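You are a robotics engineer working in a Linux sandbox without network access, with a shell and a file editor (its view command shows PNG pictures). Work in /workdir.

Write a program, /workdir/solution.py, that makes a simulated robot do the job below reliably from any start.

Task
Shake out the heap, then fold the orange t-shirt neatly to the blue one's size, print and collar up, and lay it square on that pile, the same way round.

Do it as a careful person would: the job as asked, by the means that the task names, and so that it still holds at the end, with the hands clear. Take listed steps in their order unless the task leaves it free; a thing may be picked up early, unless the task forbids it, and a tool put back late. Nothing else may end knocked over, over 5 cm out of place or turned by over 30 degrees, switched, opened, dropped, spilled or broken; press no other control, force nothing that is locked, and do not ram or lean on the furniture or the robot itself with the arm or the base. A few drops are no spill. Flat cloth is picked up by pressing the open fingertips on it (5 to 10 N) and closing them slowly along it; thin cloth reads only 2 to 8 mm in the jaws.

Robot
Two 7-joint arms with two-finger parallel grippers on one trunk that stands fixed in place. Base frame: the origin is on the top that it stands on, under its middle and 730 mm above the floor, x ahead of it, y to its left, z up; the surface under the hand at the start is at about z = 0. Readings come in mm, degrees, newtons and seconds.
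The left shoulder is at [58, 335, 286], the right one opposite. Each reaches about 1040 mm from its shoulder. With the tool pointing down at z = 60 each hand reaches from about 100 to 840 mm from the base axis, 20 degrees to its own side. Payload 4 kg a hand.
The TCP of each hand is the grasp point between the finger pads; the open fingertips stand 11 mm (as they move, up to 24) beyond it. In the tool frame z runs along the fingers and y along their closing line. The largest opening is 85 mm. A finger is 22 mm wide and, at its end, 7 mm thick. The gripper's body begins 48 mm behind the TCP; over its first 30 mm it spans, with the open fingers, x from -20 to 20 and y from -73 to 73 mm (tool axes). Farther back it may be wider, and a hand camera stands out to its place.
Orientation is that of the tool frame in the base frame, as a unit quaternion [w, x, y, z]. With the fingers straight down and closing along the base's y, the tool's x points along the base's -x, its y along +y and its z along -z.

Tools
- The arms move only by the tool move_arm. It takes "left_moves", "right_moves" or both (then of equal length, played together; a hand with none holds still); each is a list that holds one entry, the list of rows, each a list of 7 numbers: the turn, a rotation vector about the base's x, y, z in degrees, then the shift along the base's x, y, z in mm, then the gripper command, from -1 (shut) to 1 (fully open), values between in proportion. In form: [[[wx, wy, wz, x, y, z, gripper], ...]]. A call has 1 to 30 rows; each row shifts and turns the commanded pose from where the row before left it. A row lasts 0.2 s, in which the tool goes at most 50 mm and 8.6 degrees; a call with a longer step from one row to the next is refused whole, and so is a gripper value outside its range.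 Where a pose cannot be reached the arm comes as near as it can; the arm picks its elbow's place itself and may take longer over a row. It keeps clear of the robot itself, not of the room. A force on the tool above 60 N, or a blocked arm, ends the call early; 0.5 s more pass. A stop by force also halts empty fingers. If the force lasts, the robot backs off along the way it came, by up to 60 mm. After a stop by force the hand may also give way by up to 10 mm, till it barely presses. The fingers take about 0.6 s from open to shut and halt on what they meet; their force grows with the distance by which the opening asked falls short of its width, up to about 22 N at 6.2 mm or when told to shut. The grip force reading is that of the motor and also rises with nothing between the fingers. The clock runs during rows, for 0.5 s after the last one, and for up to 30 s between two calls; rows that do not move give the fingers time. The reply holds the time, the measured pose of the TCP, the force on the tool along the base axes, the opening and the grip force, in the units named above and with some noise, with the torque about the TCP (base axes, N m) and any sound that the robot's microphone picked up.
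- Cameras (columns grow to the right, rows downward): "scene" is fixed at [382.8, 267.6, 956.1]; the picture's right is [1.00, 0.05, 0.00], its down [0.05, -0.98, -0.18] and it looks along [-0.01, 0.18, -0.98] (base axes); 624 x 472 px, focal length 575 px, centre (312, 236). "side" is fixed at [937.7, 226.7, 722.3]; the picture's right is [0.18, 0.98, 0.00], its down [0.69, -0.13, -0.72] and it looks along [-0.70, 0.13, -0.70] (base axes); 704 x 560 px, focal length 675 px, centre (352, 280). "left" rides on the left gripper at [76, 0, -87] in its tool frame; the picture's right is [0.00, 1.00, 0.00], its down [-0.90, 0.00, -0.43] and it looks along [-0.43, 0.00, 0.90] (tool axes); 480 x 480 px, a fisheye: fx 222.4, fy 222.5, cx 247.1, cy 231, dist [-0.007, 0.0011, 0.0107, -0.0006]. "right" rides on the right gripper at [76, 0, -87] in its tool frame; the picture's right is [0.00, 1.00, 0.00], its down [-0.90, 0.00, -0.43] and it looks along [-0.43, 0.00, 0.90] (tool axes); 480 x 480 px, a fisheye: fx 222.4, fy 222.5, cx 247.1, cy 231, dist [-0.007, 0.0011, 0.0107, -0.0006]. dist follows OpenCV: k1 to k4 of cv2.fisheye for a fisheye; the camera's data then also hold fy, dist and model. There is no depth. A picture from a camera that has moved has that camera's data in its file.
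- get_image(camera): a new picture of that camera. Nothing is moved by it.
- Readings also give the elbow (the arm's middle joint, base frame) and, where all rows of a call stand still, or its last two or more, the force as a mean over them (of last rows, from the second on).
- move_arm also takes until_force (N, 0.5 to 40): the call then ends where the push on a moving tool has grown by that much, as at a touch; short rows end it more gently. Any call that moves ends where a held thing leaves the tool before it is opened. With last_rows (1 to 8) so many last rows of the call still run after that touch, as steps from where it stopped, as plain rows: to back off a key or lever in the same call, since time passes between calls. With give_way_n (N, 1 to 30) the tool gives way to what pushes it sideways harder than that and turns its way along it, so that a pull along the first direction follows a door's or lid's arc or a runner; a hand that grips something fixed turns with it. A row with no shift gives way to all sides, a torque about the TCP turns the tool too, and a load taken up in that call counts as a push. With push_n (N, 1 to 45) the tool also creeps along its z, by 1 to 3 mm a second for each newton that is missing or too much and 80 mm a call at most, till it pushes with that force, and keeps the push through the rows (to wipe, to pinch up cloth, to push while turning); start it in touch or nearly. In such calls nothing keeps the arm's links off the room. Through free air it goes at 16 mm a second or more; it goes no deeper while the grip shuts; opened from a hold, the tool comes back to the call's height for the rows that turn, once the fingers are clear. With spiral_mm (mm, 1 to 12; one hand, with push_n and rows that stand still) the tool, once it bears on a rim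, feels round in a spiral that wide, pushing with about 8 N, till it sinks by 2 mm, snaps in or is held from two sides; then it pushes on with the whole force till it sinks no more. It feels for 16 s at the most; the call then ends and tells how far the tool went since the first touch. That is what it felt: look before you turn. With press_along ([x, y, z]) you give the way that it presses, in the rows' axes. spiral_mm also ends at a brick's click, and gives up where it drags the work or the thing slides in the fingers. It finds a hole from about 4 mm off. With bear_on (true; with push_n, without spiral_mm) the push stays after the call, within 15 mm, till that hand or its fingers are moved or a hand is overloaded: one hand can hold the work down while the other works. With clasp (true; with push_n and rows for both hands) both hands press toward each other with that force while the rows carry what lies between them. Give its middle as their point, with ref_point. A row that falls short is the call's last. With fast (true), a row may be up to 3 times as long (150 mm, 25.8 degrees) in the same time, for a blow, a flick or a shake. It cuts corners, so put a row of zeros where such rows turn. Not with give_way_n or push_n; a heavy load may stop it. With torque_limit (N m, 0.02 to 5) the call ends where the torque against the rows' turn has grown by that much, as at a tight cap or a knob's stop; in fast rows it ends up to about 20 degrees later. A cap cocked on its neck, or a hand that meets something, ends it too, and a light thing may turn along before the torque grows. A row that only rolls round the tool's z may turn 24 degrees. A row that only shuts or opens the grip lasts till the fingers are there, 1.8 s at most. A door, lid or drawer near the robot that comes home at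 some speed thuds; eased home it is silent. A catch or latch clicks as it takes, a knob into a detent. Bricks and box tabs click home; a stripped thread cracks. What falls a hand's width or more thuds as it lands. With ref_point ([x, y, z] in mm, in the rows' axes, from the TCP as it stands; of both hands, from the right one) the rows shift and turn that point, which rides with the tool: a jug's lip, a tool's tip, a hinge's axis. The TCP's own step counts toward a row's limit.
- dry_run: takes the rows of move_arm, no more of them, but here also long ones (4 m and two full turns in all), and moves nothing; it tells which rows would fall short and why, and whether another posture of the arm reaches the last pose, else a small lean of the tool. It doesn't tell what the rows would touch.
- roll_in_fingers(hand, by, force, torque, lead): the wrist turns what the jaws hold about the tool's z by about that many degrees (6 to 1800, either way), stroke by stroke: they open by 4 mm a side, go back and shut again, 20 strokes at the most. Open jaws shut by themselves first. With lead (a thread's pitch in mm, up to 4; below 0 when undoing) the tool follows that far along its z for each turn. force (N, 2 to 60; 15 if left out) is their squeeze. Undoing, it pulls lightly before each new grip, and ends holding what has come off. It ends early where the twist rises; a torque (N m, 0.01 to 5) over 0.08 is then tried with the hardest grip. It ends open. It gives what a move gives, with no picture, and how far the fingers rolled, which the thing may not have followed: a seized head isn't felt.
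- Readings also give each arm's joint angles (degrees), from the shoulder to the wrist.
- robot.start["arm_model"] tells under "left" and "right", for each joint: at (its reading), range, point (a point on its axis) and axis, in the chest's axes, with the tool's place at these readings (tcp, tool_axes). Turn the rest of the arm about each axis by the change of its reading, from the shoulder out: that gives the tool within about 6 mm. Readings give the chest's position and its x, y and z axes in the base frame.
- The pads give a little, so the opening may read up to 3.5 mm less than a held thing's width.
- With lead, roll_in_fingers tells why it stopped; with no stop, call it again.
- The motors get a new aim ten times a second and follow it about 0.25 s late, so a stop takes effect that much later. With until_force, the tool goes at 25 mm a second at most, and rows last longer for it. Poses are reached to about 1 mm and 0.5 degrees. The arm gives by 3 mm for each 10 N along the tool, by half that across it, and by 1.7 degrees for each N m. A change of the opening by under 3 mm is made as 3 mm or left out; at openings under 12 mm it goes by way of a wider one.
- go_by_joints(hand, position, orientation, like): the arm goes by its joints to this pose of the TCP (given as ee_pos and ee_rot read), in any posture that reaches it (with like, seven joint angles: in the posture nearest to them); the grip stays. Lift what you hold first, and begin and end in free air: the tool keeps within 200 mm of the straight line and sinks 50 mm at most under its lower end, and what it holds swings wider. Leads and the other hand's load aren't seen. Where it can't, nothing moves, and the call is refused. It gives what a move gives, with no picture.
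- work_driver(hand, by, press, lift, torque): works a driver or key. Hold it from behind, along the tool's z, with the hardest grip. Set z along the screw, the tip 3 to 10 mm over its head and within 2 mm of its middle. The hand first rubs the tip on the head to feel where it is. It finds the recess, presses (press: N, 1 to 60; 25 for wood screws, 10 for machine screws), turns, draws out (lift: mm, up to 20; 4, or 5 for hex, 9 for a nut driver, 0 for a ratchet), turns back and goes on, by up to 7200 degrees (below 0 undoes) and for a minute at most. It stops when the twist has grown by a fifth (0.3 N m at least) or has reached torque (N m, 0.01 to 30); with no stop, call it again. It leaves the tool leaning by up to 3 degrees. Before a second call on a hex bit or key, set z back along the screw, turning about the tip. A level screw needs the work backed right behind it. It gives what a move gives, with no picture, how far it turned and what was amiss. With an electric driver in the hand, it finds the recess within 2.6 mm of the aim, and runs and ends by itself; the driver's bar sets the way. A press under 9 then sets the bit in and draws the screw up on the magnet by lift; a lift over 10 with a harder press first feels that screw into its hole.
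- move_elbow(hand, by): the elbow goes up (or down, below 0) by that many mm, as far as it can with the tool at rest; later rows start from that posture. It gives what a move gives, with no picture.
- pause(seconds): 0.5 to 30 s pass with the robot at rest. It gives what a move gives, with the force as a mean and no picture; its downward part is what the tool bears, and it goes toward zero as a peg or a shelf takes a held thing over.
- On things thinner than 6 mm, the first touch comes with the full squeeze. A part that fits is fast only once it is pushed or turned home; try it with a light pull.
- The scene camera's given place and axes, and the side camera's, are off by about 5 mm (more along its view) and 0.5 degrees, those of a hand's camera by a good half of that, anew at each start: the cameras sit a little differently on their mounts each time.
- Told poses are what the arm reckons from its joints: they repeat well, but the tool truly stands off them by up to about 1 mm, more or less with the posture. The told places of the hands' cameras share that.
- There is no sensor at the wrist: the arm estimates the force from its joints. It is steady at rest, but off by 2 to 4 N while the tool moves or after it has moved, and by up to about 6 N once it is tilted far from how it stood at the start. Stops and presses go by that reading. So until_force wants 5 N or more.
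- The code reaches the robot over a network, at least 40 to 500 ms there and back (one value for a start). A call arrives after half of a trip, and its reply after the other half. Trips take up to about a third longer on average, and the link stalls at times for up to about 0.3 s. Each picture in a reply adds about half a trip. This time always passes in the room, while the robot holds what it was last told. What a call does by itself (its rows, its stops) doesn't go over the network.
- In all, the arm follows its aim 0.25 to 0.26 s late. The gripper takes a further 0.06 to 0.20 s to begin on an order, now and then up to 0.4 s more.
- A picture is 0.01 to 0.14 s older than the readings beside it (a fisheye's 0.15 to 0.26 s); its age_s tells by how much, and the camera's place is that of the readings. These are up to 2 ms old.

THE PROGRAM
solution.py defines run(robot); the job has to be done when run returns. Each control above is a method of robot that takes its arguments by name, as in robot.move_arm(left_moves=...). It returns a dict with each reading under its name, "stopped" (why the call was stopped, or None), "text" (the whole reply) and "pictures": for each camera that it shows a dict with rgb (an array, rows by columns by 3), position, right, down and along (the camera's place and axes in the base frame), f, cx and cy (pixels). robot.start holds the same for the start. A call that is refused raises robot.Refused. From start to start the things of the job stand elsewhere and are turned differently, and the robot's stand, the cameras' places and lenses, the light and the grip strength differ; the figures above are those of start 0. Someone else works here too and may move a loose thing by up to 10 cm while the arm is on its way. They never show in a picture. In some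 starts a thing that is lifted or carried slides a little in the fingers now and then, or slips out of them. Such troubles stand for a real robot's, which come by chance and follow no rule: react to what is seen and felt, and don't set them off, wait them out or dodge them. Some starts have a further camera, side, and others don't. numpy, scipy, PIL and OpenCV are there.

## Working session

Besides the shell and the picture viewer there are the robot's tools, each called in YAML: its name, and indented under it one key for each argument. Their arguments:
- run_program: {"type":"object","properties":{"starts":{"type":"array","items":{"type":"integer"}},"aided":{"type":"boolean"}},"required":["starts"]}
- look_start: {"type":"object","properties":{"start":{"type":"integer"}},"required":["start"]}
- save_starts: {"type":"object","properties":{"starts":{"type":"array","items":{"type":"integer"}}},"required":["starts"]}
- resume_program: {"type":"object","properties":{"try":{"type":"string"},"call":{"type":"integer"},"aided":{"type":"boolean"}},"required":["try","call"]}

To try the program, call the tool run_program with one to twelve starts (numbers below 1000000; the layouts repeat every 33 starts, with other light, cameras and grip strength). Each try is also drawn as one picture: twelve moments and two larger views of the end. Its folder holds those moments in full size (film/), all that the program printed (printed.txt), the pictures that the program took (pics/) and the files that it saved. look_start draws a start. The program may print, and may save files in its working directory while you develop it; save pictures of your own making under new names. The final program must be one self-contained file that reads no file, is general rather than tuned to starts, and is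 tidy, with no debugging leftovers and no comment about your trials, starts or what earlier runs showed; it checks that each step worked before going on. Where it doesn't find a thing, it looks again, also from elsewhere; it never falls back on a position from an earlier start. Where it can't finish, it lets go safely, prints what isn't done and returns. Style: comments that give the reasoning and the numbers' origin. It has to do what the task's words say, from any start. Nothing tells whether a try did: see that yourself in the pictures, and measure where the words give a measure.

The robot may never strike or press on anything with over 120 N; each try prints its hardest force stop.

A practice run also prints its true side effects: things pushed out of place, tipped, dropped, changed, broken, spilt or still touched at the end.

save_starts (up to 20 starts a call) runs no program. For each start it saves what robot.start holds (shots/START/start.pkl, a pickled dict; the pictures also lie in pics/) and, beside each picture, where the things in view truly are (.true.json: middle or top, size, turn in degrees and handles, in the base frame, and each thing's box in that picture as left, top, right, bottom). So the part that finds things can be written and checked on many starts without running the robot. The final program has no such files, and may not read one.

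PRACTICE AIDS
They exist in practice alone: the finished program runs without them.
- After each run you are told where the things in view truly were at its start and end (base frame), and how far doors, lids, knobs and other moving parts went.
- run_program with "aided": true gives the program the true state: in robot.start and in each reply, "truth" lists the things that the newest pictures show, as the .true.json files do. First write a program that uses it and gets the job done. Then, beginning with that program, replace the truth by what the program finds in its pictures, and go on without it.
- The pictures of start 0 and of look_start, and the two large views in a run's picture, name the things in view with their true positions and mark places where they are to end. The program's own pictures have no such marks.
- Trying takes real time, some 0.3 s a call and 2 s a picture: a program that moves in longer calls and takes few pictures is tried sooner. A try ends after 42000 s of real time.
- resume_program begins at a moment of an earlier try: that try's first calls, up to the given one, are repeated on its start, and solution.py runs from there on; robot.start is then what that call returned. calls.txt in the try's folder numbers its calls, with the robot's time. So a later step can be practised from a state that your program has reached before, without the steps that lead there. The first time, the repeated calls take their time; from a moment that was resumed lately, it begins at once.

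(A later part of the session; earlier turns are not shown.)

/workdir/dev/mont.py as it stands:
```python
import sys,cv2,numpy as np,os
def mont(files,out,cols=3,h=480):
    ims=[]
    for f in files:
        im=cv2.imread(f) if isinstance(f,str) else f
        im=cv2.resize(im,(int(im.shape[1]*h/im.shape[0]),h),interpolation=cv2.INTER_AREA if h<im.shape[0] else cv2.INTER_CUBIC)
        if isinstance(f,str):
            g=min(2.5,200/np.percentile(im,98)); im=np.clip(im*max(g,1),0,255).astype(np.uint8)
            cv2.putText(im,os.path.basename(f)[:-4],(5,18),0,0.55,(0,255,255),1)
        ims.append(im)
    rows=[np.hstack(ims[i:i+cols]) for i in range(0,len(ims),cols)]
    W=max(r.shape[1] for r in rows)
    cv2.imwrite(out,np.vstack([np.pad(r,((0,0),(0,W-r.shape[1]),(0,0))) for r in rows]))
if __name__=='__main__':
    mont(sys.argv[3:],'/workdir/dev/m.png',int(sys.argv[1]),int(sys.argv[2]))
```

View /workdir/dev/m.png

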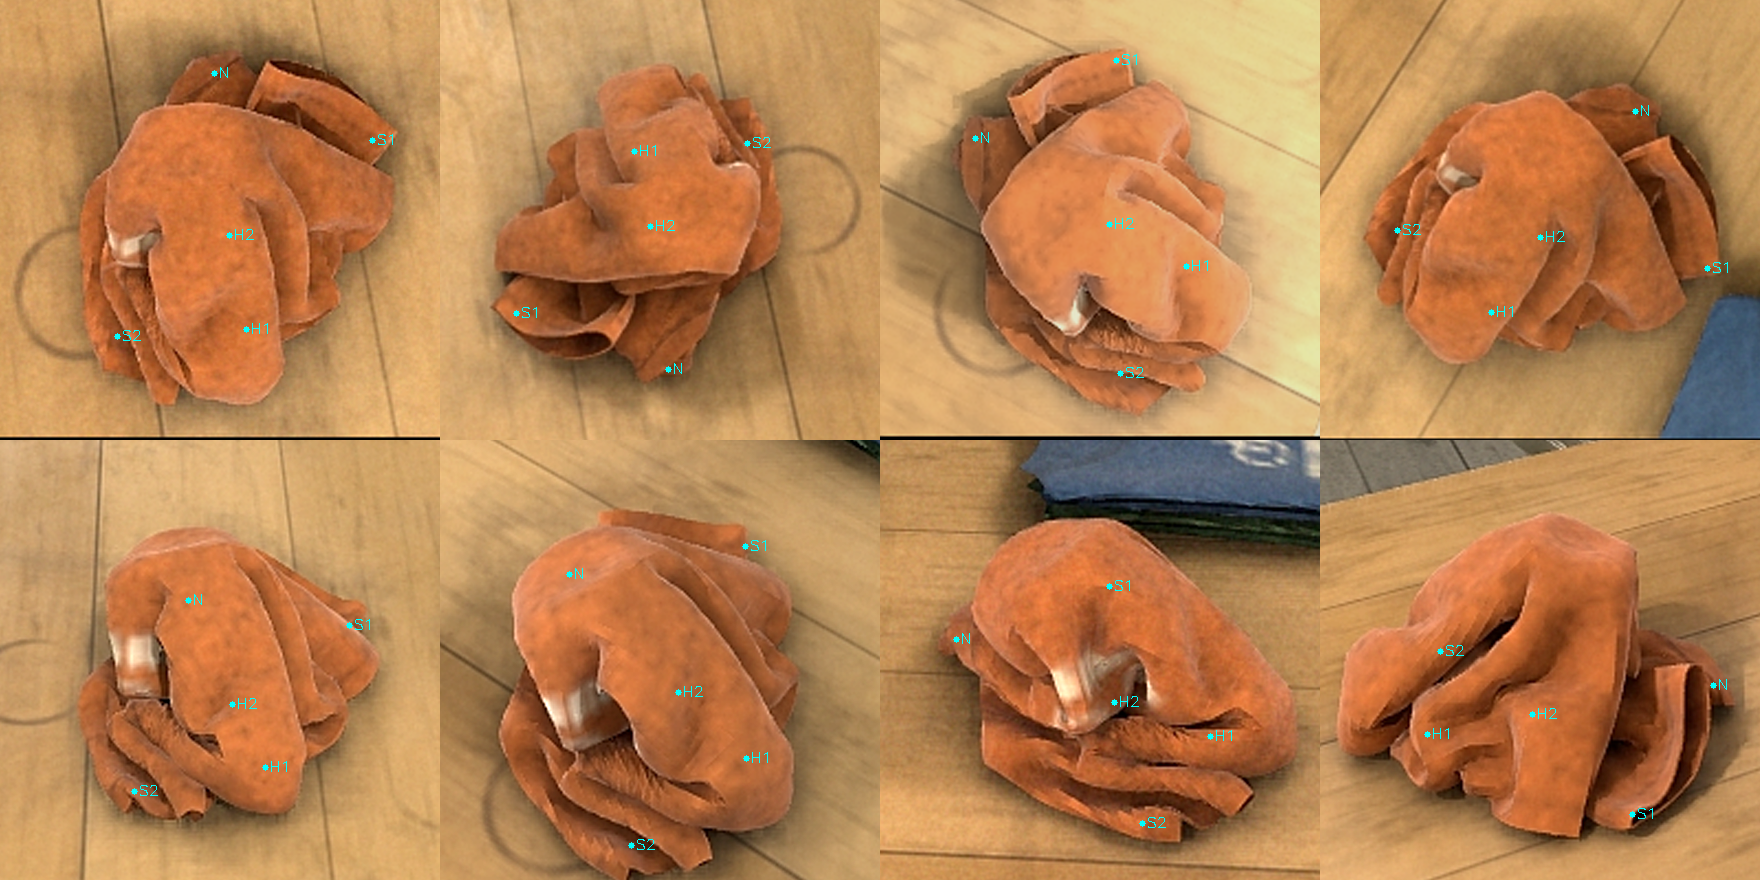

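```bash
cd /workdir; cat > dev/base1.py <<'E'
import time,os,pickle
import numpy as np, cv2
from scipy.spatial.transform import Rotation as Rot
HANDS=("left","right")
SH={'left':np.array([60,330,286.]),'right':np.array([60,-330,286.])}
def unit(v):
    v=np.asarray(v,float); return v/np.linalg.norm(v)
def ang(v): return np.degrees(np.arctan2(v[1],v[0]))
def dirv(a): return np.array([np.cos(np.radians(a)),np.sin(np.radians(a))])
def wrap(a,m=360): return (a+m/2)%m-m/2
def P3(p,z): return np.array([p[0],p[1],z],float)
def tool(head,lean=0,toward=None):
    """x heading; fingers lean toward heading `toward`"""
    toward=head if toward is None else toward
    R=Rot.from_euler('z',head,degrees=True)*Rot.from_euler('x',180,degrees=True)
    return Rot.from_rotvec(P3(dirv(toward-90),0)*lean,degrees=True)*R
def az(h,p): return ang(np.asarray(p)[:2]-SH[h][:2])
def head_for(h,p,close):
    a=az(h,p); return a+wrap(close+90-a,180)
def G(w): return w/42.5-1
def ext(w): return 24.3-57*(1-np.sqrt(1-((w/2-5.5)/57)**2))
class Arms:
    def __init__(s,robot):
        s.r=robot; s.t0=time.time()
        st=robot.start
        if 'left_ee_pos' not in st: st=robot.pause(seconds=0.5)
        s.read(st)
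        s.grip={h:(-1.0 if s.last[h+'_gripper_force']>8 else min(1,G(s.last[h+'_opening']))) for h in HANDS}
        print('wall',time.strftime('%H:%M:%S')); s.log('start')
    def read(s,r):
        s.last=r
        s.p={h:np.array(r[h+'_ee_pos'],float) for h in HANDS}
        s.R={h:Rot.from_quat(r[h+'_ee_rot'],scalar_first=True) for h in HANDS}
        s.tr(r)
    def tr(s,r):
        for t in r.get('truth',[]) or []:
            if 'orange' in t['name']:
                s.T=t; s.K=dict(zip(['H1','H2','S1','S2','N','C'],np.array(t['own_corners']+[t['neck'],t['centre']])))
            if 'blue t' in t['name']: s.B=t
    def log(s,tag='',r=None):
        r=r or s.last
        if 'time' in r:
            print(tag,'t',r['time'],'real %.0f'%(time.time()-s.t0),r['stopped'] or '',*['\n    %s %s F%s w%s g%s q%s'%(h[0],r[h+'_ee_pos'],r[h+'_ft_force'],r[h+'_opening'],r[h+'_gripper_force'],[int(x) for x in r[h+'_joint angles']]) for h in HANDS],flush=True)
            for l in r['text'].split('\n'):
                if not l.startswith(('time','left_','right_','chest','left joints','right joints')): print('    !',l[:300])
        for t in r.get('truth',[]) or []:
            if 'orange' in t['name']: print('    ',str({k:v for k,v in t.items() if k not in('name','box','corners')}).replace('.0,',',').replace('.0]',']'),flush=True)
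    def rows(s,rows,tag='',**kw):
        r=s.r.move_arm(**{h+'_moves':[[[float(x) for x in q] for q in v]] for h,v in rows.items()},**kw)
        for h,v in rows.items(): s.grip[h]=v[-1][6]
        s.read(r); s.log('%s[%d]'%(tag,len(v))); return r
    def path(s,legs,tag='',**kw):
        """legs: dicts hand->(p,R,g), optional step, n"""
        hs=[h for h in HANDS if any(h in l for l in legs)]
        cur={h:[s.p[h],s.R[h],s.grip[h]] for h in hs}; rows={h:[] for h in hs}
        fast=kw.get('fast')
        for l in legs:
            d={};n=l.get('n',1)
            for h in hs:
                p,R,g=l.get(h,(None,None,None))
                p=cur[h][0] if p is None else np.asarray(p,float); R=cur[h][1] if R is None else R; g=cur[h][2] if g is None else g
                w=(R*cur[h][1].inv()).as_rotvec(degrees=True); dp=p-cur[h][0]
                d[h]=(w,dp,cur[h][2],g); cur[h]=[p,R,g]
                n=max(n,int(np.ceil(np.linalg.norm(dp)/l.get('step',49))),int(np.ceil(np.linalg.norm(w)/l.get('turn',14 if fast else 8.4))))
            for h,(w,dp,g0,g) in d.items():
                rows[h]+=[[*(w/n),*(dp/n),g0+(g-g0)*(i+1)/n if l.get('ramp') else g] for i in range(n)]
        N=len(rows[hs[0]])
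        for k in range(0,N,30):
            r=s.rows({h:v[k:k+30] for h,v in rows.items()},tag,**kw)
            if r['stopped']:break
        return r
    def go(s,tag='',**t):
        kw={k:t.pop(k) for k in list(t) if k not in HANDS+('step','n','ramp','turn')}
        return s.path([t],tag,**kw)
    def pics(s,*cams):
        out={}
        for c in cams:
            r=s.r.get_image(camera=c); out[c]=r['pictures'][c]; s.tr(r)
        print('pics',cams,'real %.0f'%(time.time()-s.t0)); s.log('',r)
        return out
def startno(): return int(os.getcwd().split('start')[-1].split('_')[0])
E
cat dev/base1.py > solution.py; cat >> solution.py <<'E'
def pinch(a,pts,w=45,mode='force',others={}):
    a.go('over',fast=True,step=70,**{h:(P3(p,150),tool(hd),G(w)) for h,(p,hd) in pts.items()},**others)
    a.go('down',**{h:(P3(p,ext(w)+12),None,None) for h,(p,hd) in pts.items()})
    if mode=='force':
        for h,(p,hd) in pts.items():
            a.go('touch',until_force=6,step=4,**{h:(P3(p,ext(w)-8),None,None)})
        a.go('shut',n=6,ramp=True,push_n=7,**{h:(None,None,-1) for h in pts})
    else:
        a.go('press',step=5,**{h:(P3(p,ext(w)-1),None,None) for h,(p,hd) in pts.items()})
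        a.go('shut',n=5,ramp=True,**{h:(a.p[h]+[0,0,2],None,-1) for h in pts})
def run(robot):
    a=Arms(robot); n=startno(); K=a.K; C=K['C'][:2]
    if n==5:
        pinch(a,{h:(K[k][:2],head_for(h,K[k],ang(K[k][:2]-C))) for h,k in (('left','S1'),('right','S2'))})
        a.go('lift',left=([480,110,540],tool(90,35,0),None),right=([480,-330,540],tool(-90,35,0),None),fast=True,step=60)
        a.go('spread',left=([480,230,540],None,None),right=([480,-450,540],None,None),step=5,until_force=5)
        y={h:a.p[h][1]+(-8 if h=='left' else 8) for h in HANDS}
        a.pics('scene','side')
        a.path([{h:([720,y[h],500],tool(90 if h=='left' else -90,60,0),None) for h in HANDS},{h:([640,y[h],380],None,None) for h in HANDS},{h:([240,y[h],40],tool(90 if h=='left' else -90),None) for h in HANDS}],'lay')
        a.pics('scene','side')
    else:
        if n==18:
            a.go('over',fast=True,left=(P3(C,170),tool(az('left',C)),G(50)))
            a.path([dict(left=(P3(C,95),None,None),step=30),dict(left=(None,None,-1),n=4,ramp=True)],'shut')
        else:
            pinch(a,{'left':(K['S1'][:2],head_for('left',K['S1'],ang(K['S1'][:2]-C)+(90 if n==14 else 0)))},mode='pos')
        top=np.array([480,-40,720.])
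        a.go('lift',fast=True,step=70,left=(top,tool(az('left',top),75),None),right=([300,-380,300],tool(55,70),1))
        a.pics('right','side')
        a.path([dict(left=(top+[0,0,dz],None,None),step=140) for dz in(-100,-100,0,0,-100,-100,0,0)],'shake',fast=True)
        a.pics('right','side','scene','left')
E
```

```text
(no output)
```

run_program:
  starts: [5,14,21,18]
  aided: true

```text
start 5: the program ran to its end; ended at 28 s after 16 calls; force stops 0; side effects: none; picture: runs/004_start5/film.png
truly, at the start (base frame, mm): orange t-shirt middle [585.0, -95.0, 32.0], its own corners (two of the hem, then the upper outer ends) [[647.0, -89.0, 1.0], [592.0, -90.0, 2.0], [550.0, 6.0, 1.0], [639.0, -165.0, 1.0]], the middle of its top edge [494.0, -83.0, 4.0], 19% lying open; folded blue t-shirt middle [508.0, 177.0, 31.0], turned 76.0 degrees; folded green t-shirt middle [512.0, 187.0, 10.0], turned 74.0 degrees; linen napkin middle [268.0, -602.0, 131.0], its own corners [[435.0, -441.0, 132.0], [131.0, -437.0, 134.0], [114.0, -744.0, 131.0], [419.0, -748.0, 131.0]], 100% lying open; iron middle [730.0, -600.0, 206.0], turned -180.0 degrees
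truly, at the end (base frame, mm): orange t-shirt middle [586.0, -97.0, 31.0], its own corners (two of the hem, then the upper outer ends) [[647.0, -88.0, 1.0], [593.0, -90.0, 2.0], [549.0, 6.0, 1.0], [641.0, -171.0, 1.0]], the middle of its top edge [493.0, -85.0, 5.0], 20% lying open; folded blue t-shirt middle [508.0, 177.0, 31.0], turned 76.0 degrees; folded green t-shirt middle [512.0, 187.0, 10.0], turned 74.0 degrees; iron heat dial middle [715.0, -600.0, 209.0], turned to 0.0 degrees (shut 0.0, open 270.0); iron middle [730.0, -600.0, 206.0], turned -180.0 degrees
truly, parts that move: iron heat dial turns from 0 (shut) to 270 (open) degrees: 0 at the start, 0 to 0 on the way, 0 at the end
al 177  
    l [496.4, 75.6, 299.3] F[0.5, -1.8, -0.1] w0.0 g26.0 q[0, 67, -116, 83, 82, 117, 175] 
    r [569.5, -243.7, 239.7] F[-1.7, -0.9, -2.4] w0.0 g25.9 q[-10, 37, -53, 85, 50, 76, 109]
    ! left hand out of reach, approached as far as the arm can: row 5 (row 5: joint 6, 7 at its end (1 is at the shoulder); short by 5.0 mm and 0.0 degrees)
     {'centre': [586, -97, 31], 'top_z': 110, 'own_corners': [[647, -88, 1], [593, -90, 2], [549, 6, 1], [641, -171, 1]], 'lies_open': 0.2, 'neck': [493, -85, 5]}
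spread[30] t 23.3 real 182  
    l [493.5, 83.3, 311.0] F[-0.4, -0.7, -0.7] w0.0 g25.9 q[-1, 66, -117, 83, 81, 118, 175] 
    r [564.1, -257.5, 259.7] F[-1.4, 0.0, 0.0] w0.0 g25.8 q[-13, 35, -54, 85, 48, 77, 112]
    ! left hand out of reach, approached as far as the arm can: row 5 (row 5: joint 6, 7 at its end (1 is at the shoulder); short by 5.0 mm and 0.0 degrees)
     {'centre': [586, -97, 31], 'top_z': 110, 'own_corners': [[647, -88, 1], [593, -90, 2], [549, 6, 1], [641, -171, 1]], 'lies_open': 0.2, 'neck': [493, -85, 5]}
spread[20] t 24.9 real 186  
    l [491.5, 89.2, 319.7] F[1.6, -1.1, 0.5] w0.0 g26.1 q[-2, 64, -117, 83, 80, 117, 175] 
    r [558.8, -268.6, 275.9] F[-2.2, -0.7, -1.5] w0.0 g25.4 q[-15, 33, -55, 85, 46, 78, 114]
    ! left hand out of reach, approached as far as the arm can: row 4 (row 4: joint 6, 7 at its end (1 is at the shoulder); short by 5.0 mm and 0.0 degrees)
     {'centre': [586, -97, 31], 'top_z': 110, 'own_corners': [[647, -88, 1], [593, -90, 2], [549, 6, 1], [641, -171, 1]], 'lies_open': 0.2, 'neck': [493, -85, 5]}
pics ('scene', 'side') real 190
     {'centre': [586, -97, 31], 'top_z': 110, 'own_corners': [[647, -88, 1], [593, -90, 2], [549, 6, 1], [641, -171, 1]], 'lies_open': 0.2, 'neck': [493, -85, 5]}
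lay[27] t 26.7 real 194  
    l [493.1, 88.6, 321.8] F[-0.1, 0.0, 0.2] w0.0 g26.2 q[-3, 64, -117, 83, 80, 117, 175] 
    r [571.7, -267.7, 292.9] F[-0.6, -1.1, -0.4] w0.0 g25.3 q[-13, 32, -55, 83, 50, 80, 120]
    ! left hand out of reach, approached as far as the arm can: row 1 (row 1: joint 6, 7 at its end (1 is at the shoulder); short by 19.0 mm and 3.0 degrees)
     {'centre': [586, -97, 31], 'top_z': 110, 'own_corners': [[647, -88, 1], [593, -90, 2], [549, 6, 1], [641, -171, 1]], 'lies_open': 0.2, 'neck': [493, -85, 5]}
pics ('scene', 'side') real 197
     {'centre': [586, -97, 31], 'top_z': 110, 'own_corners': [[647, -88, 1], [593, -90, 2], [549, 6, 1], [641, -171, 1]], 'lies_open': 0.2, 'neck': [493, -85, 5]}

start 14: the program ran to its end; ended at 17 s after 12 calls; force stops 0; side effects: wt tee is still touched; picture: runs/004_start14/film.png
truly, at the start (base frame, mm): orange t-shirt middle [509.0, -83.0, 32.0], its own corners (two of the hem, then the upper outer ends) [[571.0, -77.0, 1.0], [516.0, -78.0, 2.0], [473.0, 18.0, 1.0], [563.0, -153.0, 1.0]], the middle of its top edge [418.0, -72.0, 4.0], 20% lying open; folded blue t-shirt middle [498.0, 231.0, 31.0], turned 81.0 degrees; folded green t-shirt middle [501.0, 245.0, 10.0], turned 79.0 degrees; iron heat dial middle [615.0, -600.0, 209.0], turned to 0.0 degrees (shut 0.0, open 270.0); iron middle [630.0, -600.0, 206.0], turned -180.0 degrees; linen napkin middle [168.0, -602.0, 131.0], its own corners [[335.0, -441.0, 132.0], [31.0, -437.0, 134.0], [14.0, -744.0, 131.0], [319.0, -748.0, 131.0]], 100% lying open
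truly, at the end (base frame, mm): orange t-shirt middle [511.0, -67.0, 477.0], its own corners (two of the hem, then the upper outer ends) [[443.0, -81.0, 256.0], [489.0, -123.0, 405.0], [500.0, -56.0, 715.0], [566.0, -63.0, 287.0]], the middle of its top edge [490.0, 1.0, 521.0], 10% lying open; linen napkin middle [168.0, -602.0, 131.0], its own corners [[335.0, -441.0, 132.0], [31.0, -437.0, 134.0], [14.0, -744.0, 131.0], [319.0, -748.0, 131.0]], 100% lying open; iron heat dial middle [615.0, -600.0, 209.0], turned to 0.0 degrees (shut 0.0, open 270.0); iron middle [630.0, -600.0, 206.0], turned -180.0 degrees
truly, parts that move: iron heat dial turns from 0 (shut) to 270 (open) degrees: 0 at the start, 0 to 0 on the way, 0 at the end
7, 38, -88, 92, 38, 87, 136]
     {'centre': [509, -83, 32], 'top_z': 112, 'own_corners': [[571, -77, 1], [516, -78, 2], [473, 18, 1], [563, -153, 1]], 'lies_open': 0.2, 'neck': [418, -72, 4]}
down[3] t 3.6 real 13  
    l [473.6, 18.8, 33.8] F[0.3, -1.0, 0.5] w45.2 g0.1 q[58, 51, 37, 92, -38, 50, 63] 
    r [449.7, -305.9, 300.9] F[-0.1, -0.2, -0.2] w85.1 g0.1 q[-47, 38, -88, 92, 38, 87, 136]
     {'centre': [509, -83, 32], 'top_z': 112, 'own_corners': [[571, -77, 1], [516, -78, 2], [473, 18, 1], [563, -153, 1]], 'lies_open': 0.2, 'neck': [418, -72, 4]}
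press[3] t 5.0 real 35  
    l [473.1, 17.5, 24.1] F[-1.2, 0.8, 7.9] w45.6 g1.1 q[58, 51, 36, 92, -38, 48, 64] 
    r [449.7, -305.9, 300.9] F[0.0, -0.1, -0.3] w85.1 g0.1 q[-47, 38, -88, 92, 38, 87, 136]
     {'centre': [509, -83, 32], 'top_z': 111, 'own_corners': [[571, -77, 1], [516, -78, 2], [472, 17, 1], [564, -153, 1]], 'lies_open': 0.2, 'neck': [418, -72, 4]}
shut[5] t 7.8 real 97  
    l [473.2, 16.9, 26.5] F[-1.1, -0.3, 6.3] w3.0 g28.5 q[58, 51, 36, 92, -38, 48, 64] 
    r [449.7, -305.9, 301.0] F[0.0, -0.1, -0.3] w85.1 g0.0 q[-47, 38, -88, 92, 38, 87, 136]
     {'centre': [509, -82, 32], 'top_z': 110, 'own_corners': [[571, -77, 1], [517, -77, 2], [475, 15, 1], [564, -153, 1]], 'lies_open': 0.19, 'neck': [418, -72, 4]}
lift[10] t 11.4 real 172  
    l [479.6, -38.7, 715.2] F[1.4, -0.3, 3.5] w3.0 g28.6 q[78, -7, 30, 79, 12, 33, -8] 
    r [299.7, -380.2, 299.6] F[-7.0, -2.0, -3.5] w85.1 g0.0 q[-127, 59, -88, 129, -13, 53, 100]
     {'centre': [507, -65, 473], 'top_z': 736, 'own_corners': [[445, -74, 253], [488, -123, 401], [499, -55, 710], [554, -67, 282]], 'lies_open': 0.09, 'neck': [496, 7, 517]}
pics ('right', 'side') real 185
     {'centre': [513, -68, 473], 'top_z': 736, 'own_corners': [[449, -100, 252], [502, -128, 402], [500, -55, 710], [569, -48, 284]], 'lies_open': 0.1, 'neck': [479, -3, 518]}
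shake[8] t 15.0 real 233  
    l [480.2, -39.9, 720.3] F[1.5, -0.7, 2.6] w3.0 g28.0 q[77, -7, 30, 78, 12, 33, -9] 
    r [299.6, -380.1, 299.5] F[-6.9, -2.0, -3.5] w85.1 g0.1 q[-127, 59, -88, 129, -13, 53, 100]
     {'centre': [509, -67, 477], 'top_z': 741, 'own_corners': [[439, -82, 257], [487, -123, 406], [500, -56, 715], [564, -64, 288]], 'lies_open': 0.1, 'neck': [487, 0, 522]}
pics ('right', 'side', 'scene', 'left') real 259
     {'centre': [511, -67, 477], 'top_z': 740, 'own_corners': [[444, -82, 256], [490, -123, 405], [500, -56, 715], [565, -65, 287]], 'lies_open': 0.1, 'neck': [492, 2, 521]}

start 21: the program ran to its end; ended at 18 s after 13 calls; force stops 0; side effects: none; picture: runs/004_start21/film.png
truly, at the start (base frame, mm): orange t-shirt middle [552.0, -114.0, 32.0], its own corners (two of the hem, then the upper outer ends) [[614.0, -117.0, 1.0], [560.0, -109.0, 2.0], [532.0, -8.0, 1.0], [595.0, -191.0, 1.0]], the middle of its top edge [464.0, -89.0, 4.0], 20% lying open; folded blue t-shirt middle [569.0, 221.0, 31.0], turned 94.0 degrees; folded green t-shirt middle [568.0, 228.0, 10.0], turned 91.0 degrees
truly, at the end (base frame, mm): orange t-shirt middle [552.0, -114.0, 32.0], its own corners (two of the hem, then the upper outer ends) [[614.0, -117.0, 1.0], [560.0, -109.0, 2.0], [532.0, -8.0, 1.0], [595.0, -191.0, 1.0]], the middle of its top edge [464.0, -89.0, 4.0], 20% lying open; folded blue t-shirt middle [569.0, 221.0, 31.0], turned 94.0 degrees; folded green t-shirt middle [568.0, 228.0, 10.0], turned 91.0 degrees
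 the arm can: row 3 (row 3: joint 6, 7 at its end (1 is at the shoulder); short by 5.0 mm and 0.0 degrees)
     {'centre': [552, -114, 32], 'top_z': 112, 'own_corners': [[614, -117, 1], [560, -109, 2], [532, -8, 1], [595, -191, 1]], 'lies_open': 0.2, 'neck': [464, -89, 4]}
press[2] t 8.1 real 22  
    l [500.5, 44.1, 145.9] F[-0.9, 3.5, -0.5] w45.2 g0.0 q[3, 88, -117, 82, 91, 117, 175] 
    r [411.9, -203.2, 292.1] F[-0.2, 0.2, 0.0] w85.3 g0.1 q[-25, 19, -60, 96, 17, 74, 141]
     {'centre': [552, -114, 32], 'top_z': 112, 'own_corners': [[614, -117, 1], [560, -109, 2], [532, -8, 1], [595, -191, 1]], 'lies_open': 0.2, 'neck': [464, -89, 4]}
shut[5] t 11.0 real 28  
    l [500.7, 45.2, 147.9] F[-1.0, 3.2, -0.8] w0.0 g25.1 q[3, 87, -117, 82, 91, 117, 175] 
    r [411.9, -203.2, 292.1] F[-0.2, 0.3, 0.0] w85.3 g0.0 q[-25, 19, -60, 96, 17, 74, 141]
     {'centre': [552, -114, 32], 'top_z': 112, 'own_corners': [[614, -117, 1], [560, -109, 2], [532, -8, 1], [595, -191, 1]], 'lies_open': 0.2, 'neck': [464, -89, 4]}
lift[11] t 12.1 real 32  
    l [499.1, 44.8, 152.4] F[-1.0, 3.3, -0.7] w0.0 g25.2 q[3, 87, -117, 82, 91, 117, 175] 
    r [401.7, -218.5, 293.1] F[0.3, 0.7, -1.3] w85.3 g0.0 q[-36, 18, -61, 98, 8, 72, 143]
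    ! left hand out of reach, approached as far as the arm can: row 1 (row 1: joint 6, 7 at its end (1 is at the shoulder); short by 47.0 mm and 12.0 degrees)
     {'centre': [552, -114, 32], 'top_z': 112, 'own_corners': [[614, -117, 1], [560, -109, 2], [532, -8, 1], [595, -191, 1]], 'lies_open': 0.2, 'neck': [464, -89, 4]}
pics ('right', 'side') real 38
     {'centre': [552, -114, 32], 'top_z': 112, 'own_corners': [[614, -117, 1], [560, -109, 2], [532, -8, 1], [595, -191, 1]], 'lies_open': 0.2, 'neck': [464, -89, 4]}
shake[11] t 14.8 real 43  
    l [494.4, 35.9, 199.2] F[0.1, 1.7, 0.6] w0.0 g25.1 q[4, 80, -115, 79, 86, 117, 175] 
    r [401.9, -219.0, 292.9] F[-0.6, 0.0, -0.1] w85.3 g0.0 q[-36, 18, -61, 98, 8, 72, 143]
    ! left hand out of reach, approached as far as the arm can: row 1 (row 1: joint 6, 7 at its end (1 is at the shoulder); short by 72.0 mm and 0.0 degrees)
     {'centre': [552, -114, 32], 'top_z': 112, 'own_corners': [[614, -117, 1], [560, -109, 2], [532, -8, 1], [595, -191, 1]], 'lies_open': 0.2, 'neck': [464, -89, 4]}
pics ('right', 'side', 'scene', 'left') real 55
     {'centre': [552, -114, 32], 'top_z': 112, 'own_corners': [[614, -117, 1], [560, -109, 2], [532, -8, 1], [595, -191, 1]], 'lies_open': 0.2, 'neck': [464, -89, 4]}

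start 18: the program ran to its end; ended at 23 s after 10 calls; force stops 0; side effects: wt tee is still touched; picture: runs/004_start18/film.png
truly, at the start (base frame, mm): orange t-shirt middle [539.0, -37.0, 32.0], its own corners (two of the hem, then the upper outer ends) [[594.0, -10.0, 1.0], [544.0, -30.0, 2.0], [469.0, 45.0, 1.0], [615.0, -83.0, 1.0]], the middle of its top edge [450.0, -59.0, 4.0], 19% lying open; folded blue t-shirt middle [434.0, 218.0, 31.0], turned 94.0 degrees; folded green t-shirt middle [432.0, 224.0, 10.0], turned 92.0 degrees; iron heat dial middle [615.0, -600.0, 209.0], turned to 0.0 degrees (shut 0.0, open 270.0); iron middle [630.0, -600.0, 206.0], turned -180.0 degrees
truly, at the end (base frame, mm): orange t-shirt middle [506.0, -67.0, 607.0], its own corners (two of the hem, then the upper outer ends) [[543.0, -69.0, 546.0], [493.0, -55.0, 504.0], [451.0, -112.0, 472.0], [522.0, -7.0, 501.0]], the middle of its top edge [527.0, -121.0, 532.0], 13% lying open; linen napkin middle [168.0, -602.0, 131.0], its own corners [[335.0, -441.0, 132.0], [31.0, -437.0, 134.0], [14.0, -744.0, 131.0], [319.0, -748.0, 131.0]], 100% lying open; iron heat dial middle [615.0, -600.0, 209.0], turned to 0.0 degrees (shut 0.0, open 270.0); iron middle [630.0, -600.0, 206.0], turned -180.0 degrees
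truly, parts that move: iron heat dial turns from 0 (shut) to 270 (open) degrees: 0 at the start, 0 to 0 on the way, 0 at the end
wall 13:36:21
start t 0.0 real 0  
    l [427.9, 168.4, 349.1] F[0.0, 0.0, 0.0] w85.1 g0.0 q[-3, 15, -36, 83, 9, 83, 147] 
    r [455.8, -295.6, 312.5] F[0.0, 0.0, 0.0] w85.1 g0.0 q[-44, 36, -86, 89, 36, 87, 138]
     {'centre': [539, -37, 32], 'top_z': 112, 'own_corners': [[594, -10, 1], [544, -30, 2], [469, 45, 1], [615, -83, 1]], 'lies_open': 0.19, 'neck': [450, -59, 4]}
over[11] t 3.2 real 8  
    l [538.5, -38.2, 169.4] F[-0.4, 0.8, 0.4] w50.5 g0.1 q[54, 49, 37, 62, -28, 76, 17] 
    r [455.7, -295.8, 312.4] F[-0.3, 0.3, 0.1] w85.1 g0.2 q[-44, 36, -85, 89, 36, 87, 138]
     {'centre': [539, -37, 32], 'top_z': 112, 'own_corners': [[594, -10, 1], [544, -30, 2], [469, 45, 1], [615, -83, 1]], 'lies_open': 0.19, 'neck': [450, -59, 4]}
shut[7] t 16.4 real 257  
    l [539.2, -36.2, 95.4] F[-0.5, -0.4, 0.9] w4.6 g25.8 q[54, 54, 36, 68, -31, 67, 19] 
    r [455.7, -295.6, 312.4] F[-0.3, 0.3, 0.0] w85.1 g0.0 q[-44, 36, -85, 89, 36, 87, 138]
     {'centre': [538, -38, 31], 'top_z': 96, 'own_corners': [[594, -10, 2], [543, -29, 2], [469, 45, 1], [615, -83, 1]], 'lies_open': 0.19, 'neck': [449, -60, 4]}
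lift[10] t 19.1 real 306  
    l [480.2, -40.6, 721.3] F[-1.8, 3.3, -1.3] w4.6 g25.9 q[85, -7, 35, 78, 16, 33, -11] 
    r [299.6, -380.3, 300.6] F[-1.8, 3.0, -0.9] w85.1 g0.0 q[-127, 55, -85, 129, -17, 55, 106]
     {'centre': [510, -70, 611], 'top_z': 743, 'own_corners': [[548, -68, 549], [490, -56, 507], [465, -128, 475], [531, -12, 504]], 'lies_open': 0.14, 'neck': [538, -114, 534]}
pics ('right', 'side') real 315
     {'centre': [507, -66, 610], 'top_z': 743, 'own_corners': [[546, -64, 548], [490, -51, 507], [447, -109, 475], [530, 2, 505]], 'lies_open': 0.14, 'neck': [536, -113, 532]}
shake[8] t 22.3 real 363  
    l [479.9, -39.9, 719.3] F[-0.4, 2.7, -1.5] w4.6 g25.9 q[86, -8, 36, 78, 17, 33, -12] 
    r [300.1, -380.2, 300.6] F[-0.9, 3.2, -0.2] w85.1 g0.1 q[-126, 55, -85, 129, -17, 55, 106]
     {'centre': [505, -67, 608], 'top_z': 741, 'own_corners': [[542, -69, 546], [492, -57, 504], [449, -114, 473], [520, -8, 502]], 'lies_open': 0.14, 'neck': [525, -122, 532]}
pics ('right', 'side', 'scene', 'left') real 378
     {'centre': [505, -67, 608], 'top_z': 741, 'own_corners': [[542, -69, 545], [492, -56, 504], [450, -114, 472], [521, -4, 502]], 'lies_open': 0.14, 'neck': [526, -121, 532]}
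```

```bash
cd /workdir; grep wall runs/004*/printed.txt; head -32 runs/004_start5/printed.txt | grep -v centre | cut -c1-220;  python3 dev/mont.py 3 480 $(ls runs/004_start14/pics/*.png | tail -4| grep -v scene) $(ls runs/004_start18/pics/*.png | tail -4| grep -v scene)
```

```text
runs/004_start14/printed.txt:wall 13:36:22
runs/004_start18/printed.txt:wall 13:36:21
runs/004_start21/printed.txt:wall 13:36:22
runs/004_start5/printed.txt:wall 13:36:19
wall 13:36:19
start t 0.0 real 0  
    l [439.2, 135.1, 317.6] F[0.0, 0.0, 0.0] w85.1 g0.1 q[5, 19, -30, 84, 9, 79, 143] 
    r [463.7, -283.4, 335.8] F[0.0, 0.0, 0.0] w85.1 g0.1 q[-41, 33, -82, 84, 33, 90, 140]
over[12] t 3.0 real 10  
    l [493.0, 70.6, 233.4] F[0.9, -0.7, 2.5] w45.1 g0.0 q[0, 76, -116, 79, 80, 117, 175] 
    r [565.7, -213.9, 227.2] F[-0.7, 0.3, -1.2] w45.1 g0.1 q[-12, 40, -48, 76, 29, 76, 61]
    ! left hand out of reach, approached as far as the arm can: row 7 (row 7: joint 6, 7 at its end (1 is at the shoulder); short by 20.0 mm and 13.0 degrees)
down[5] t 4.2 real 13  
    l [507.5, 50.5, 173.1] F[-0.1, 0.5, 1.0] w45.1 g0.2 q[2, 84, -117, 80, 89, 117, 175] 
    r [596.0, -194.3, 149.6] F[-1.8, -0.1, -0.5] w45.1 g0.1 q[-8, 48, -44, 75, 34, 69, 58]
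    ! left hand out of reach, approached as far as the arm can: row 2 (row 2: joint 6, 7 at its end (1 is at the shoulder); short by 22.0 mm and 0.0 degrees)
touch[30] t 5.8 real 18  
    l [509.9, 47.9, 162.0] F[0.2, 1.0, 2.1] w45.1 g0.0 q[2, 86, -117, 80, 91, 117, 175] 
    r [595.6, -194.5, 149.7] F[-1.2, 0.6, 0.0] w45.1 g0.2 q[-8, 48, -44, 75, 34, 69, 58]
    ! left hand out of reach, approached as far as the arm can: row 4 (row 4: joint 6, 7 at its end (1 is at the shoulder); short by 4.0 mm and 0.0 degrees)
touch[13] t 7.5 real 24  
    l [512.8, 43.8, 147.0] F[1.5, 0.8, 1.0] w45.1 g0.1 q[3, 88, -117, 80, 93, 117, 175] 
    r [595.6, -194.6, 149.7] F[-1.2, 0.5, -0.3] w45.1 g0.1 q[-8, 48, -44, 75, 34, 69, 58]
    ! left hand out of reach, approached as far as the arm can: row 5 (row 5: joint 6, 7 at its end (1 is at the shoulder); short by 4.0 mm and 0.0 degrees)
touch[30] t 14.3 real 62  
    l [512.9, 44.0, 147.2] F[1.5, 0.7, 1.0] w45.1 g0.0 q[3, 88, -117, 80, 93, 117, 175] 
    r [631.5, -170.5, 39.4] F[-2.5, 0.7, 1.1] w45.1 g0.1 q[-3, 60, -40, 71, 39, 61, 56]
touch[7] t 16.4 real 108 stopped in row 6 (right hand): the force on the tool changed by as much as was asked; the commanded pose now lies on the row's line, as far along as the tool got 
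    l [512.9, 44.0, 147.2] F[1.4, 0.7, 1.0] w45.1 g0.1 q[3, 88, -117, 80, 93, 117, 175] 
    r [637.0, -166.9, 26.0] F[-0.6, 0.0, 2.7] w45.6 g0.2 q[-2, 62, -39, 69, 39, 61, 56]
```

View /workdir/dev/m.png

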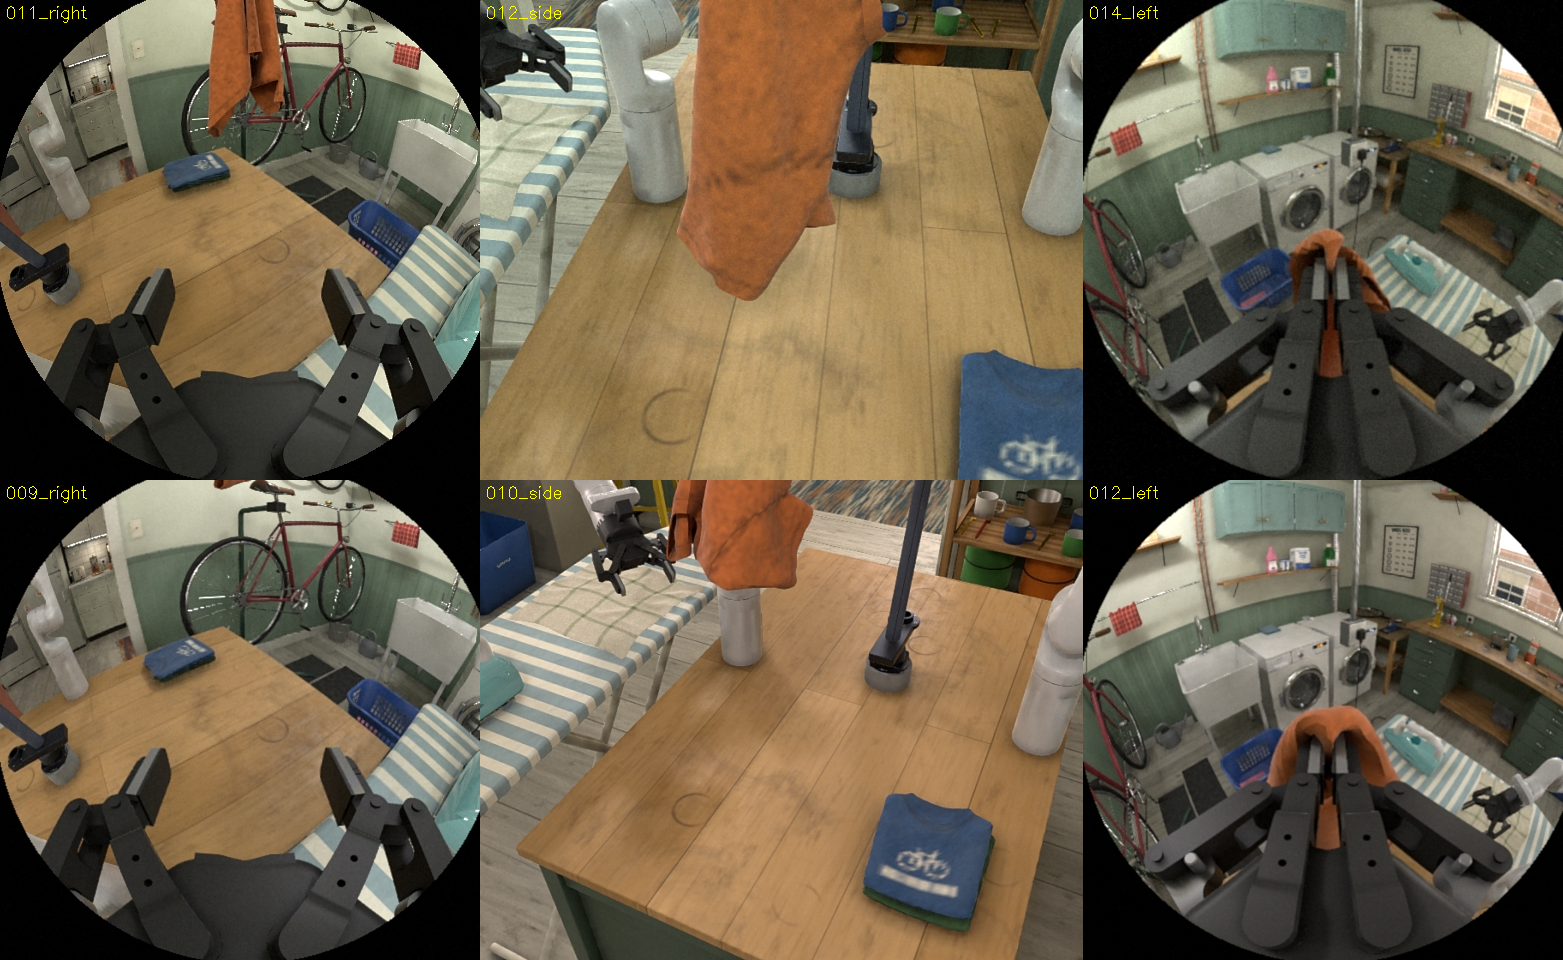

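```bash
cd /workdir; cat > dev/base2.py <<'E'
import time,os,pickle
import numpy as np, cv2
from scipy.spatial.transform import Rotation as Rot
HANDS=("left","right")
SH={'left':np.array([60,330,286.]),'right':np.array([60,-330,286.])}
def say(*a):
    with open('log.txt','a') as f: print(*a,file=f)
def unit(v):
    v=np.asarray(v,float); return v/np.linalg.norm(v)
norm=np.linalg.norm
def ang(v): return np.degrees(np.arctan2(v[1],v[0]))
def dirv(a): return np.array([np.cos(np.radians(a)),np.sin(np.radians(a))])
def wrap(a,m=360): return (a+m/2)%m-m/2
def rot(q):
    return Rot.from_rotvec([q[5],-q[4],0],degrees=True)*Rot.from_euler('z',q[3],degrees=True)*Rot.from_euler('x',180,degrees=True)
def az(h,p): return ang(np.asarray(p)[:2]-SH[h][:2])
def head_for(h,p,close,bias=0):
    a=az(h,p)+bias; return a+wrap(close+90-a,180)
def ext(w): return 24.3-57*(1-np.sqrt(1-((w/2-5.5)/57)**2))
def T(p=None,z=None,hd=None,lean=None,w=None):
    q=np.full(7,np.nan)
    if p is not None:q[:2]=np.asarray(p)[:2]
    if z is not None:q[2]=z
    if hd is not None:q[3]=hd
    if lean is not None:q[4:6]=lean
    if w is not None:q[6]=w
    return q
class Arms:
    def __init__(s,robot):
        s.r=robot; s.t0=time.time()
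        st=robot.start
        s.tr(st)
        if 'left_ee_pos' not in st: st=robot.pause(seconds=0.5)
        s.w={h:(0 if st[h+'_gripper_force']>8 else min(85,st[h+'_opening'])) for h in HANDS}
        s.read(st)
        say('wall',time.strftime('%H:%M:%S')); s.log('start')
    def read(s,r):
        s.last=r; s.q={}
        for h in HANDS:
            R=Rot.from_quat(r[h+'_ee_rot'],scalar_first=True); z=R.apply([0,0,1]); p=r[h+'_ee_pos']
            l=np.degrees(np.arctan2(norm(z[:2]),-z[2]))*z[:2]/(norm(z[:2])+1e-9)
            hd=ang((Rot.from_rotvec([-l[1],l[0],0],degrees=True)*R).apply([1,0,0]))
            ref=az(h,p)+r[h+'_joint angles'][6]*(-1 if h=='left' else 1)
            s.q[h]=np.array([*p,ref+wrap(hd-ref),*l,s.w[h]])
        s.tr(r)
    def tr(s,r):
        for t in r.get('truth',[]) or []:
            if 'orange' in t['name']:
                s.T=t; s.K=dict(zip(['H1','H2','S1','S2','N','C'],np.array(t['own_corners']+[t['neck'],t['centre']])))
            if 'blue t' in t['name']: s.B=t
    def log(s,tag='',r=None,hs=HANDS):
        r=r or s.last
        if 'time' in r:
            say(tag,'t',r['time'],'real %.0f'%(time.time()-s.t0),(r['stopped'] or '')[:90],*['| %s %s F%s w%s'%(h[0],[round(x) for x in r[h+'_ee_pos'][:2]]+r[h+'_ee_pos'][2:],[round(x) for x in r[h+'_ft_force']],r[h+'_opening']) for h in hs])
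            say('    #q',*[[int(x) for x in r[h+'_joint angles']] for h in hs])
            for l in r['text'].split('\n'):
                if not l.startswith(('time','left_','right_','chest','left joints','right joints','stopped')): say('    !',l[:200])
        for t in r.get('truth',[]) or []:
            if 'orange' in t['name']: say('    #',str([v for k,v in t.items() if k in('own_corners','neck','lies_open','top_z')]).replace('.0,',',').replace('.0]',']'),{k:v for k,v in t.items() if k not in('own_corners','neck','lies_open','top_z','name','box','corners','centre')})
    def rows(s,rows,tag='',**kw):
        r=s.r.move_arm(**{h+'_moves':[[[float(x) for x in q] for q in v]] for h,v in rows.items()},**kw)
        for h,v in rows.items(): s.w[h]=(v[-1][6]+1)*42.5
        s.read(r); s.log('%s[%d]'%(tag,len(v)),hs=list(rows)); return r
    def path(s,legs,tag='',**kw):
        hs=[h for h in HANDS if any(h in l for l in legs)]
        cur={h:s.q[h].copy() for h in hs}; rows={h:[] for h in hs}
        fast=kw.get('fast')
        for l in legs:
            n=l.get('n',1); to={}
            for h in hs:
                t=l.get(h,T()); to[h]=np.where(np.isnan(t),cur[h],t); d=to[h]-cur[h]
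                n=max(n,int(np.ceil(norm(d[:3])/l.get('step',70 if fast else 49))),int(np.ceil(np.hypot(abs(d[3])+0.3*norm(d[4:6]),norm(d[4:6]))/l.get('turn',15 if fast else 8.3))))
            for h in hs:
                qs=np.linspace(cur[h],to[h],n+1)
                for a,b in zip(qs,qs[1:]):
                    rows[h].append([*(rot(b)*rot(a).inv()).as_rotvec(degrees=True),*(b-a)[:3],(b[6] if l.get('ramp') else to[h][6])/42.5-1])
            cur=to
        N=len(rows[hs[0]])
        for k in range(0,N,30):
            r=s.rows({h:v[k:k+30] for h,v in rows.items()},tag,**kw)
            if r['stopped']:break
        return r
    def go(s,tag='',**t):
        kw={k:t.pop(k) for k in list(t) if k not in HANDS+('step','n','ramp','turn')}
        return s.path([t],tag,**kw)
    def pics(s,tag,*cams):
        out={}
        for c in cams:
            r=s.r.get_image(camera=c); out[c]=r['pictures'][c]; s.tr(r)
        say('pics',tag,cams,'real %.0f'%(time.time()-s.t0),'open',s.T['lies_open']); s.log('',r)
        pickle.dump((out,s.T),open(f'look_{tag}.pkl','wb'))
        return out
def startno(): return int(os.getcwd().split('start')[-1].split('_')[0])
E
cat > dev/exp2.py <<'E'
def pinch(a,pts,w=45,z0=0.5):
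    hd={h:head_for(h,p,c,20 if h=='left' else -20) for h,(p,c) in pts.items()}
    a.path([{h:T(p,140,hd[h],[0,0],w) for h,(p,c) in pts.items()},{},{h:T(z=50) for h in pts},dict(step=10,**{h:T(z=ext(w)+z0+6) for h in pts}),dict(n=2,**{h:T(z=ext(w)+z0) for h in pts})],'down',fast=True)
    z={h:a.q[h][2] for h in pts}
    a.path([dict(n=4,ramp=True,**{h:T(z=z[h]+1.6,w=14) for h in pts}),dict(n=3,**{h:T(z=z[h]+2.2,w=0) for h in pts})],'shut')
def pair(c,e,s,z,hd=None,lean=None,w=None):
    return {h:T(np.asarray(c)+sg*e*s/2,z,None if hd is None else hd[h],lean,w) for h,sg in zip(HANDS,(1,-1))}
def lay2(a,u0,u1,v,s0,s1=None,ztop=500,lean=35):
    e=np.array([0,1.]); d=np.array([np.sign(u1-u0),0.])
    hd={h:head_for(h,[400,v+sg*s0/2],0,20*sg) for h,sg in zip(HANDS,(1,-1))}
    hd={h:a.q[h][3]+wrap(hd[h]-a.q[h][3],180) for h in HANDS}
    a.path([{h:T(z=150) for h in HANDS},pair([420,v],e,s0,ztop,hd,[15,0])],'lift',fast=True)
    s=s0
    if s1:
        a.path([dict(step=5,**pair([420,v],e,s1,ztop))],'stretch',until_force=6)
        s=norm(a.q['left'][:2]-a.q['right'][:2])-15
    a.path([pair([420,v],e,s-20,ztop-90),pair([420,v],e,s,ztop+10),{},pair([420,v],e,s-20,ztop-90),pair([420,v],e,s,ztop+10),{},dict(step=45,**pair([u0,v],e,s,440,lean=[35,0] if d[0]<0 else [0,0]))],'shake',fast=True)
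    a.path([dict(step=40,**pair([u1-d[0]*40,v],e,s,45,lean=-d*lean)),dict(step=20,**pair([u1,v],e,s,36))],'lay')
    a.path([dict(n=3,**pair([u1+d[0]*3,v],e,s,40,w=35)),pair([u1+d[0]*30,v],e,s,70),pair([u1+d[0]*30,v],e,s,130)],'free')
def look(a,tag,hs=HANDS,c=(400,-150)):
    a.path([{h:T(z=max(a.q[h][2],150)) for h in hs},{h:T([c[0]-40,c[1]+(260 if h=='left' else -260)],400,-70 if h=='left' else 70,[0,-10 if h=='left' else 10],85) for h in hs}],'look',fast=True)
    a.pics(tag,*hs,'scene')
def lay1(a,h,u0,u1,v):
    a.path([{h:T(z=200)},{h:T([u0-60,v],560,lean=45*dirv(az(h,[u0,v])))},{h:T([u0,v],500),'step':30}],'lift',fast=True)
    a.path([{h:T([u1+30,v+100],50,lean=[0,0]),'step':40},{h:T([u1,v+105],40),'step':20}],'lay1')
def inset(a,k,d=12):
    p=a.K[k][:2]; return p+d*unit(a.K['C'][:2]-p), ang(p-a.K['C'][:2])
def run(robot):
    a=Arms(robot); n=startno()
    a.go('neutral',fast=True,**{h:T(hd=az(h,a.q[h])) for h in HANDS})
    plan={5:('two',0),38:('two',90),14:('S2',90),47:('S2',0),21:('H1',90),54:('H1',0),9:('H2',90),42:('H2',0),16:('S2',45),49:('N',0),18:('top',0),51:('top2',0)}
    kind,cl=plan[n]
    if kind=='two':
        pinch(a,{h:(a.K[k][:2],inset(a,k)[1]+cl) for h,k in (('left','S1'),('right','S2'))})
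        lay2(a,660,190,-160,340,520)
    elif kind in('S2','H1','H2'):
        pinch(a,{'left':(a.K['S1'][:2],inset(a,'S1')[1]+cl)})
        lay1(a,'left',660,170,-200); look(a,'a',['right'])
        pinch(a,{'right':inset(a,kind,8)})
        lay2(a,660,190,-160,250 if kind=='H2' else 360,540)
    else:
        if kind=='N': pinch(a,{'left':(a.K['N'][:2],inset(a,'N')[1]+90)})
        else:
            C=a.K['C'] if kind=='top' else a.K['H1']+[15,0,0]
            a.path([dict(left=T(C,170,w=50)),dict(left=T(z=95 if kind=='top' else 45),step=30),dict(left=T(z=93 if kind=='top' else 43,w=0),n=4)],'top',fast=True)
        lay1(a,'left',660,170,-200); look(a,'a',['right'])
        k=max(['H1','H2','S1','S2'],key=lambda k:norm(a.K[k][:2]-a.q['left'][:2]))
        pinch(a,{'right':inset(a,k,8)})
        a.path([dict(left=T(z=45,w=50),n=3),dict(left=T(z=200)),dict(left=T([350,200],350))],'free',fast=True)
        lay1(a,'right',660,200,-250); look(a,'b',['left'])
        return
    look(a,'b')
    if a.T['lies_open']<0.6: return
    K=a.K; top=(K['S1']+K['S2'])[:2]/2; hem=(K['H1']+K['H2'])[:2]/2; up=unit(top-hem)
    if n in(5,14,9,16): ps=[K[k][:2]+0.38*(K['N']-K[k])[:2]-up*5 for k in('S1','S2')]
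    else: ps=[K[k][:2]+0.12*(hem-K[k][:2])+up*8 for k in('H1','H2')]
    ps.sort(key=lambda p:-p[1])
    pinch(a,{h:(p,ang(up)) for h,p in zip(HANDS,ps)})
    lay2(a,150,620,-160,norm(ps[0]-ps[1])-10,380)
    look(a,'c')
E
cat dev/base2.py dev/exp2.py > solution.py
```

```text
(no output)
```

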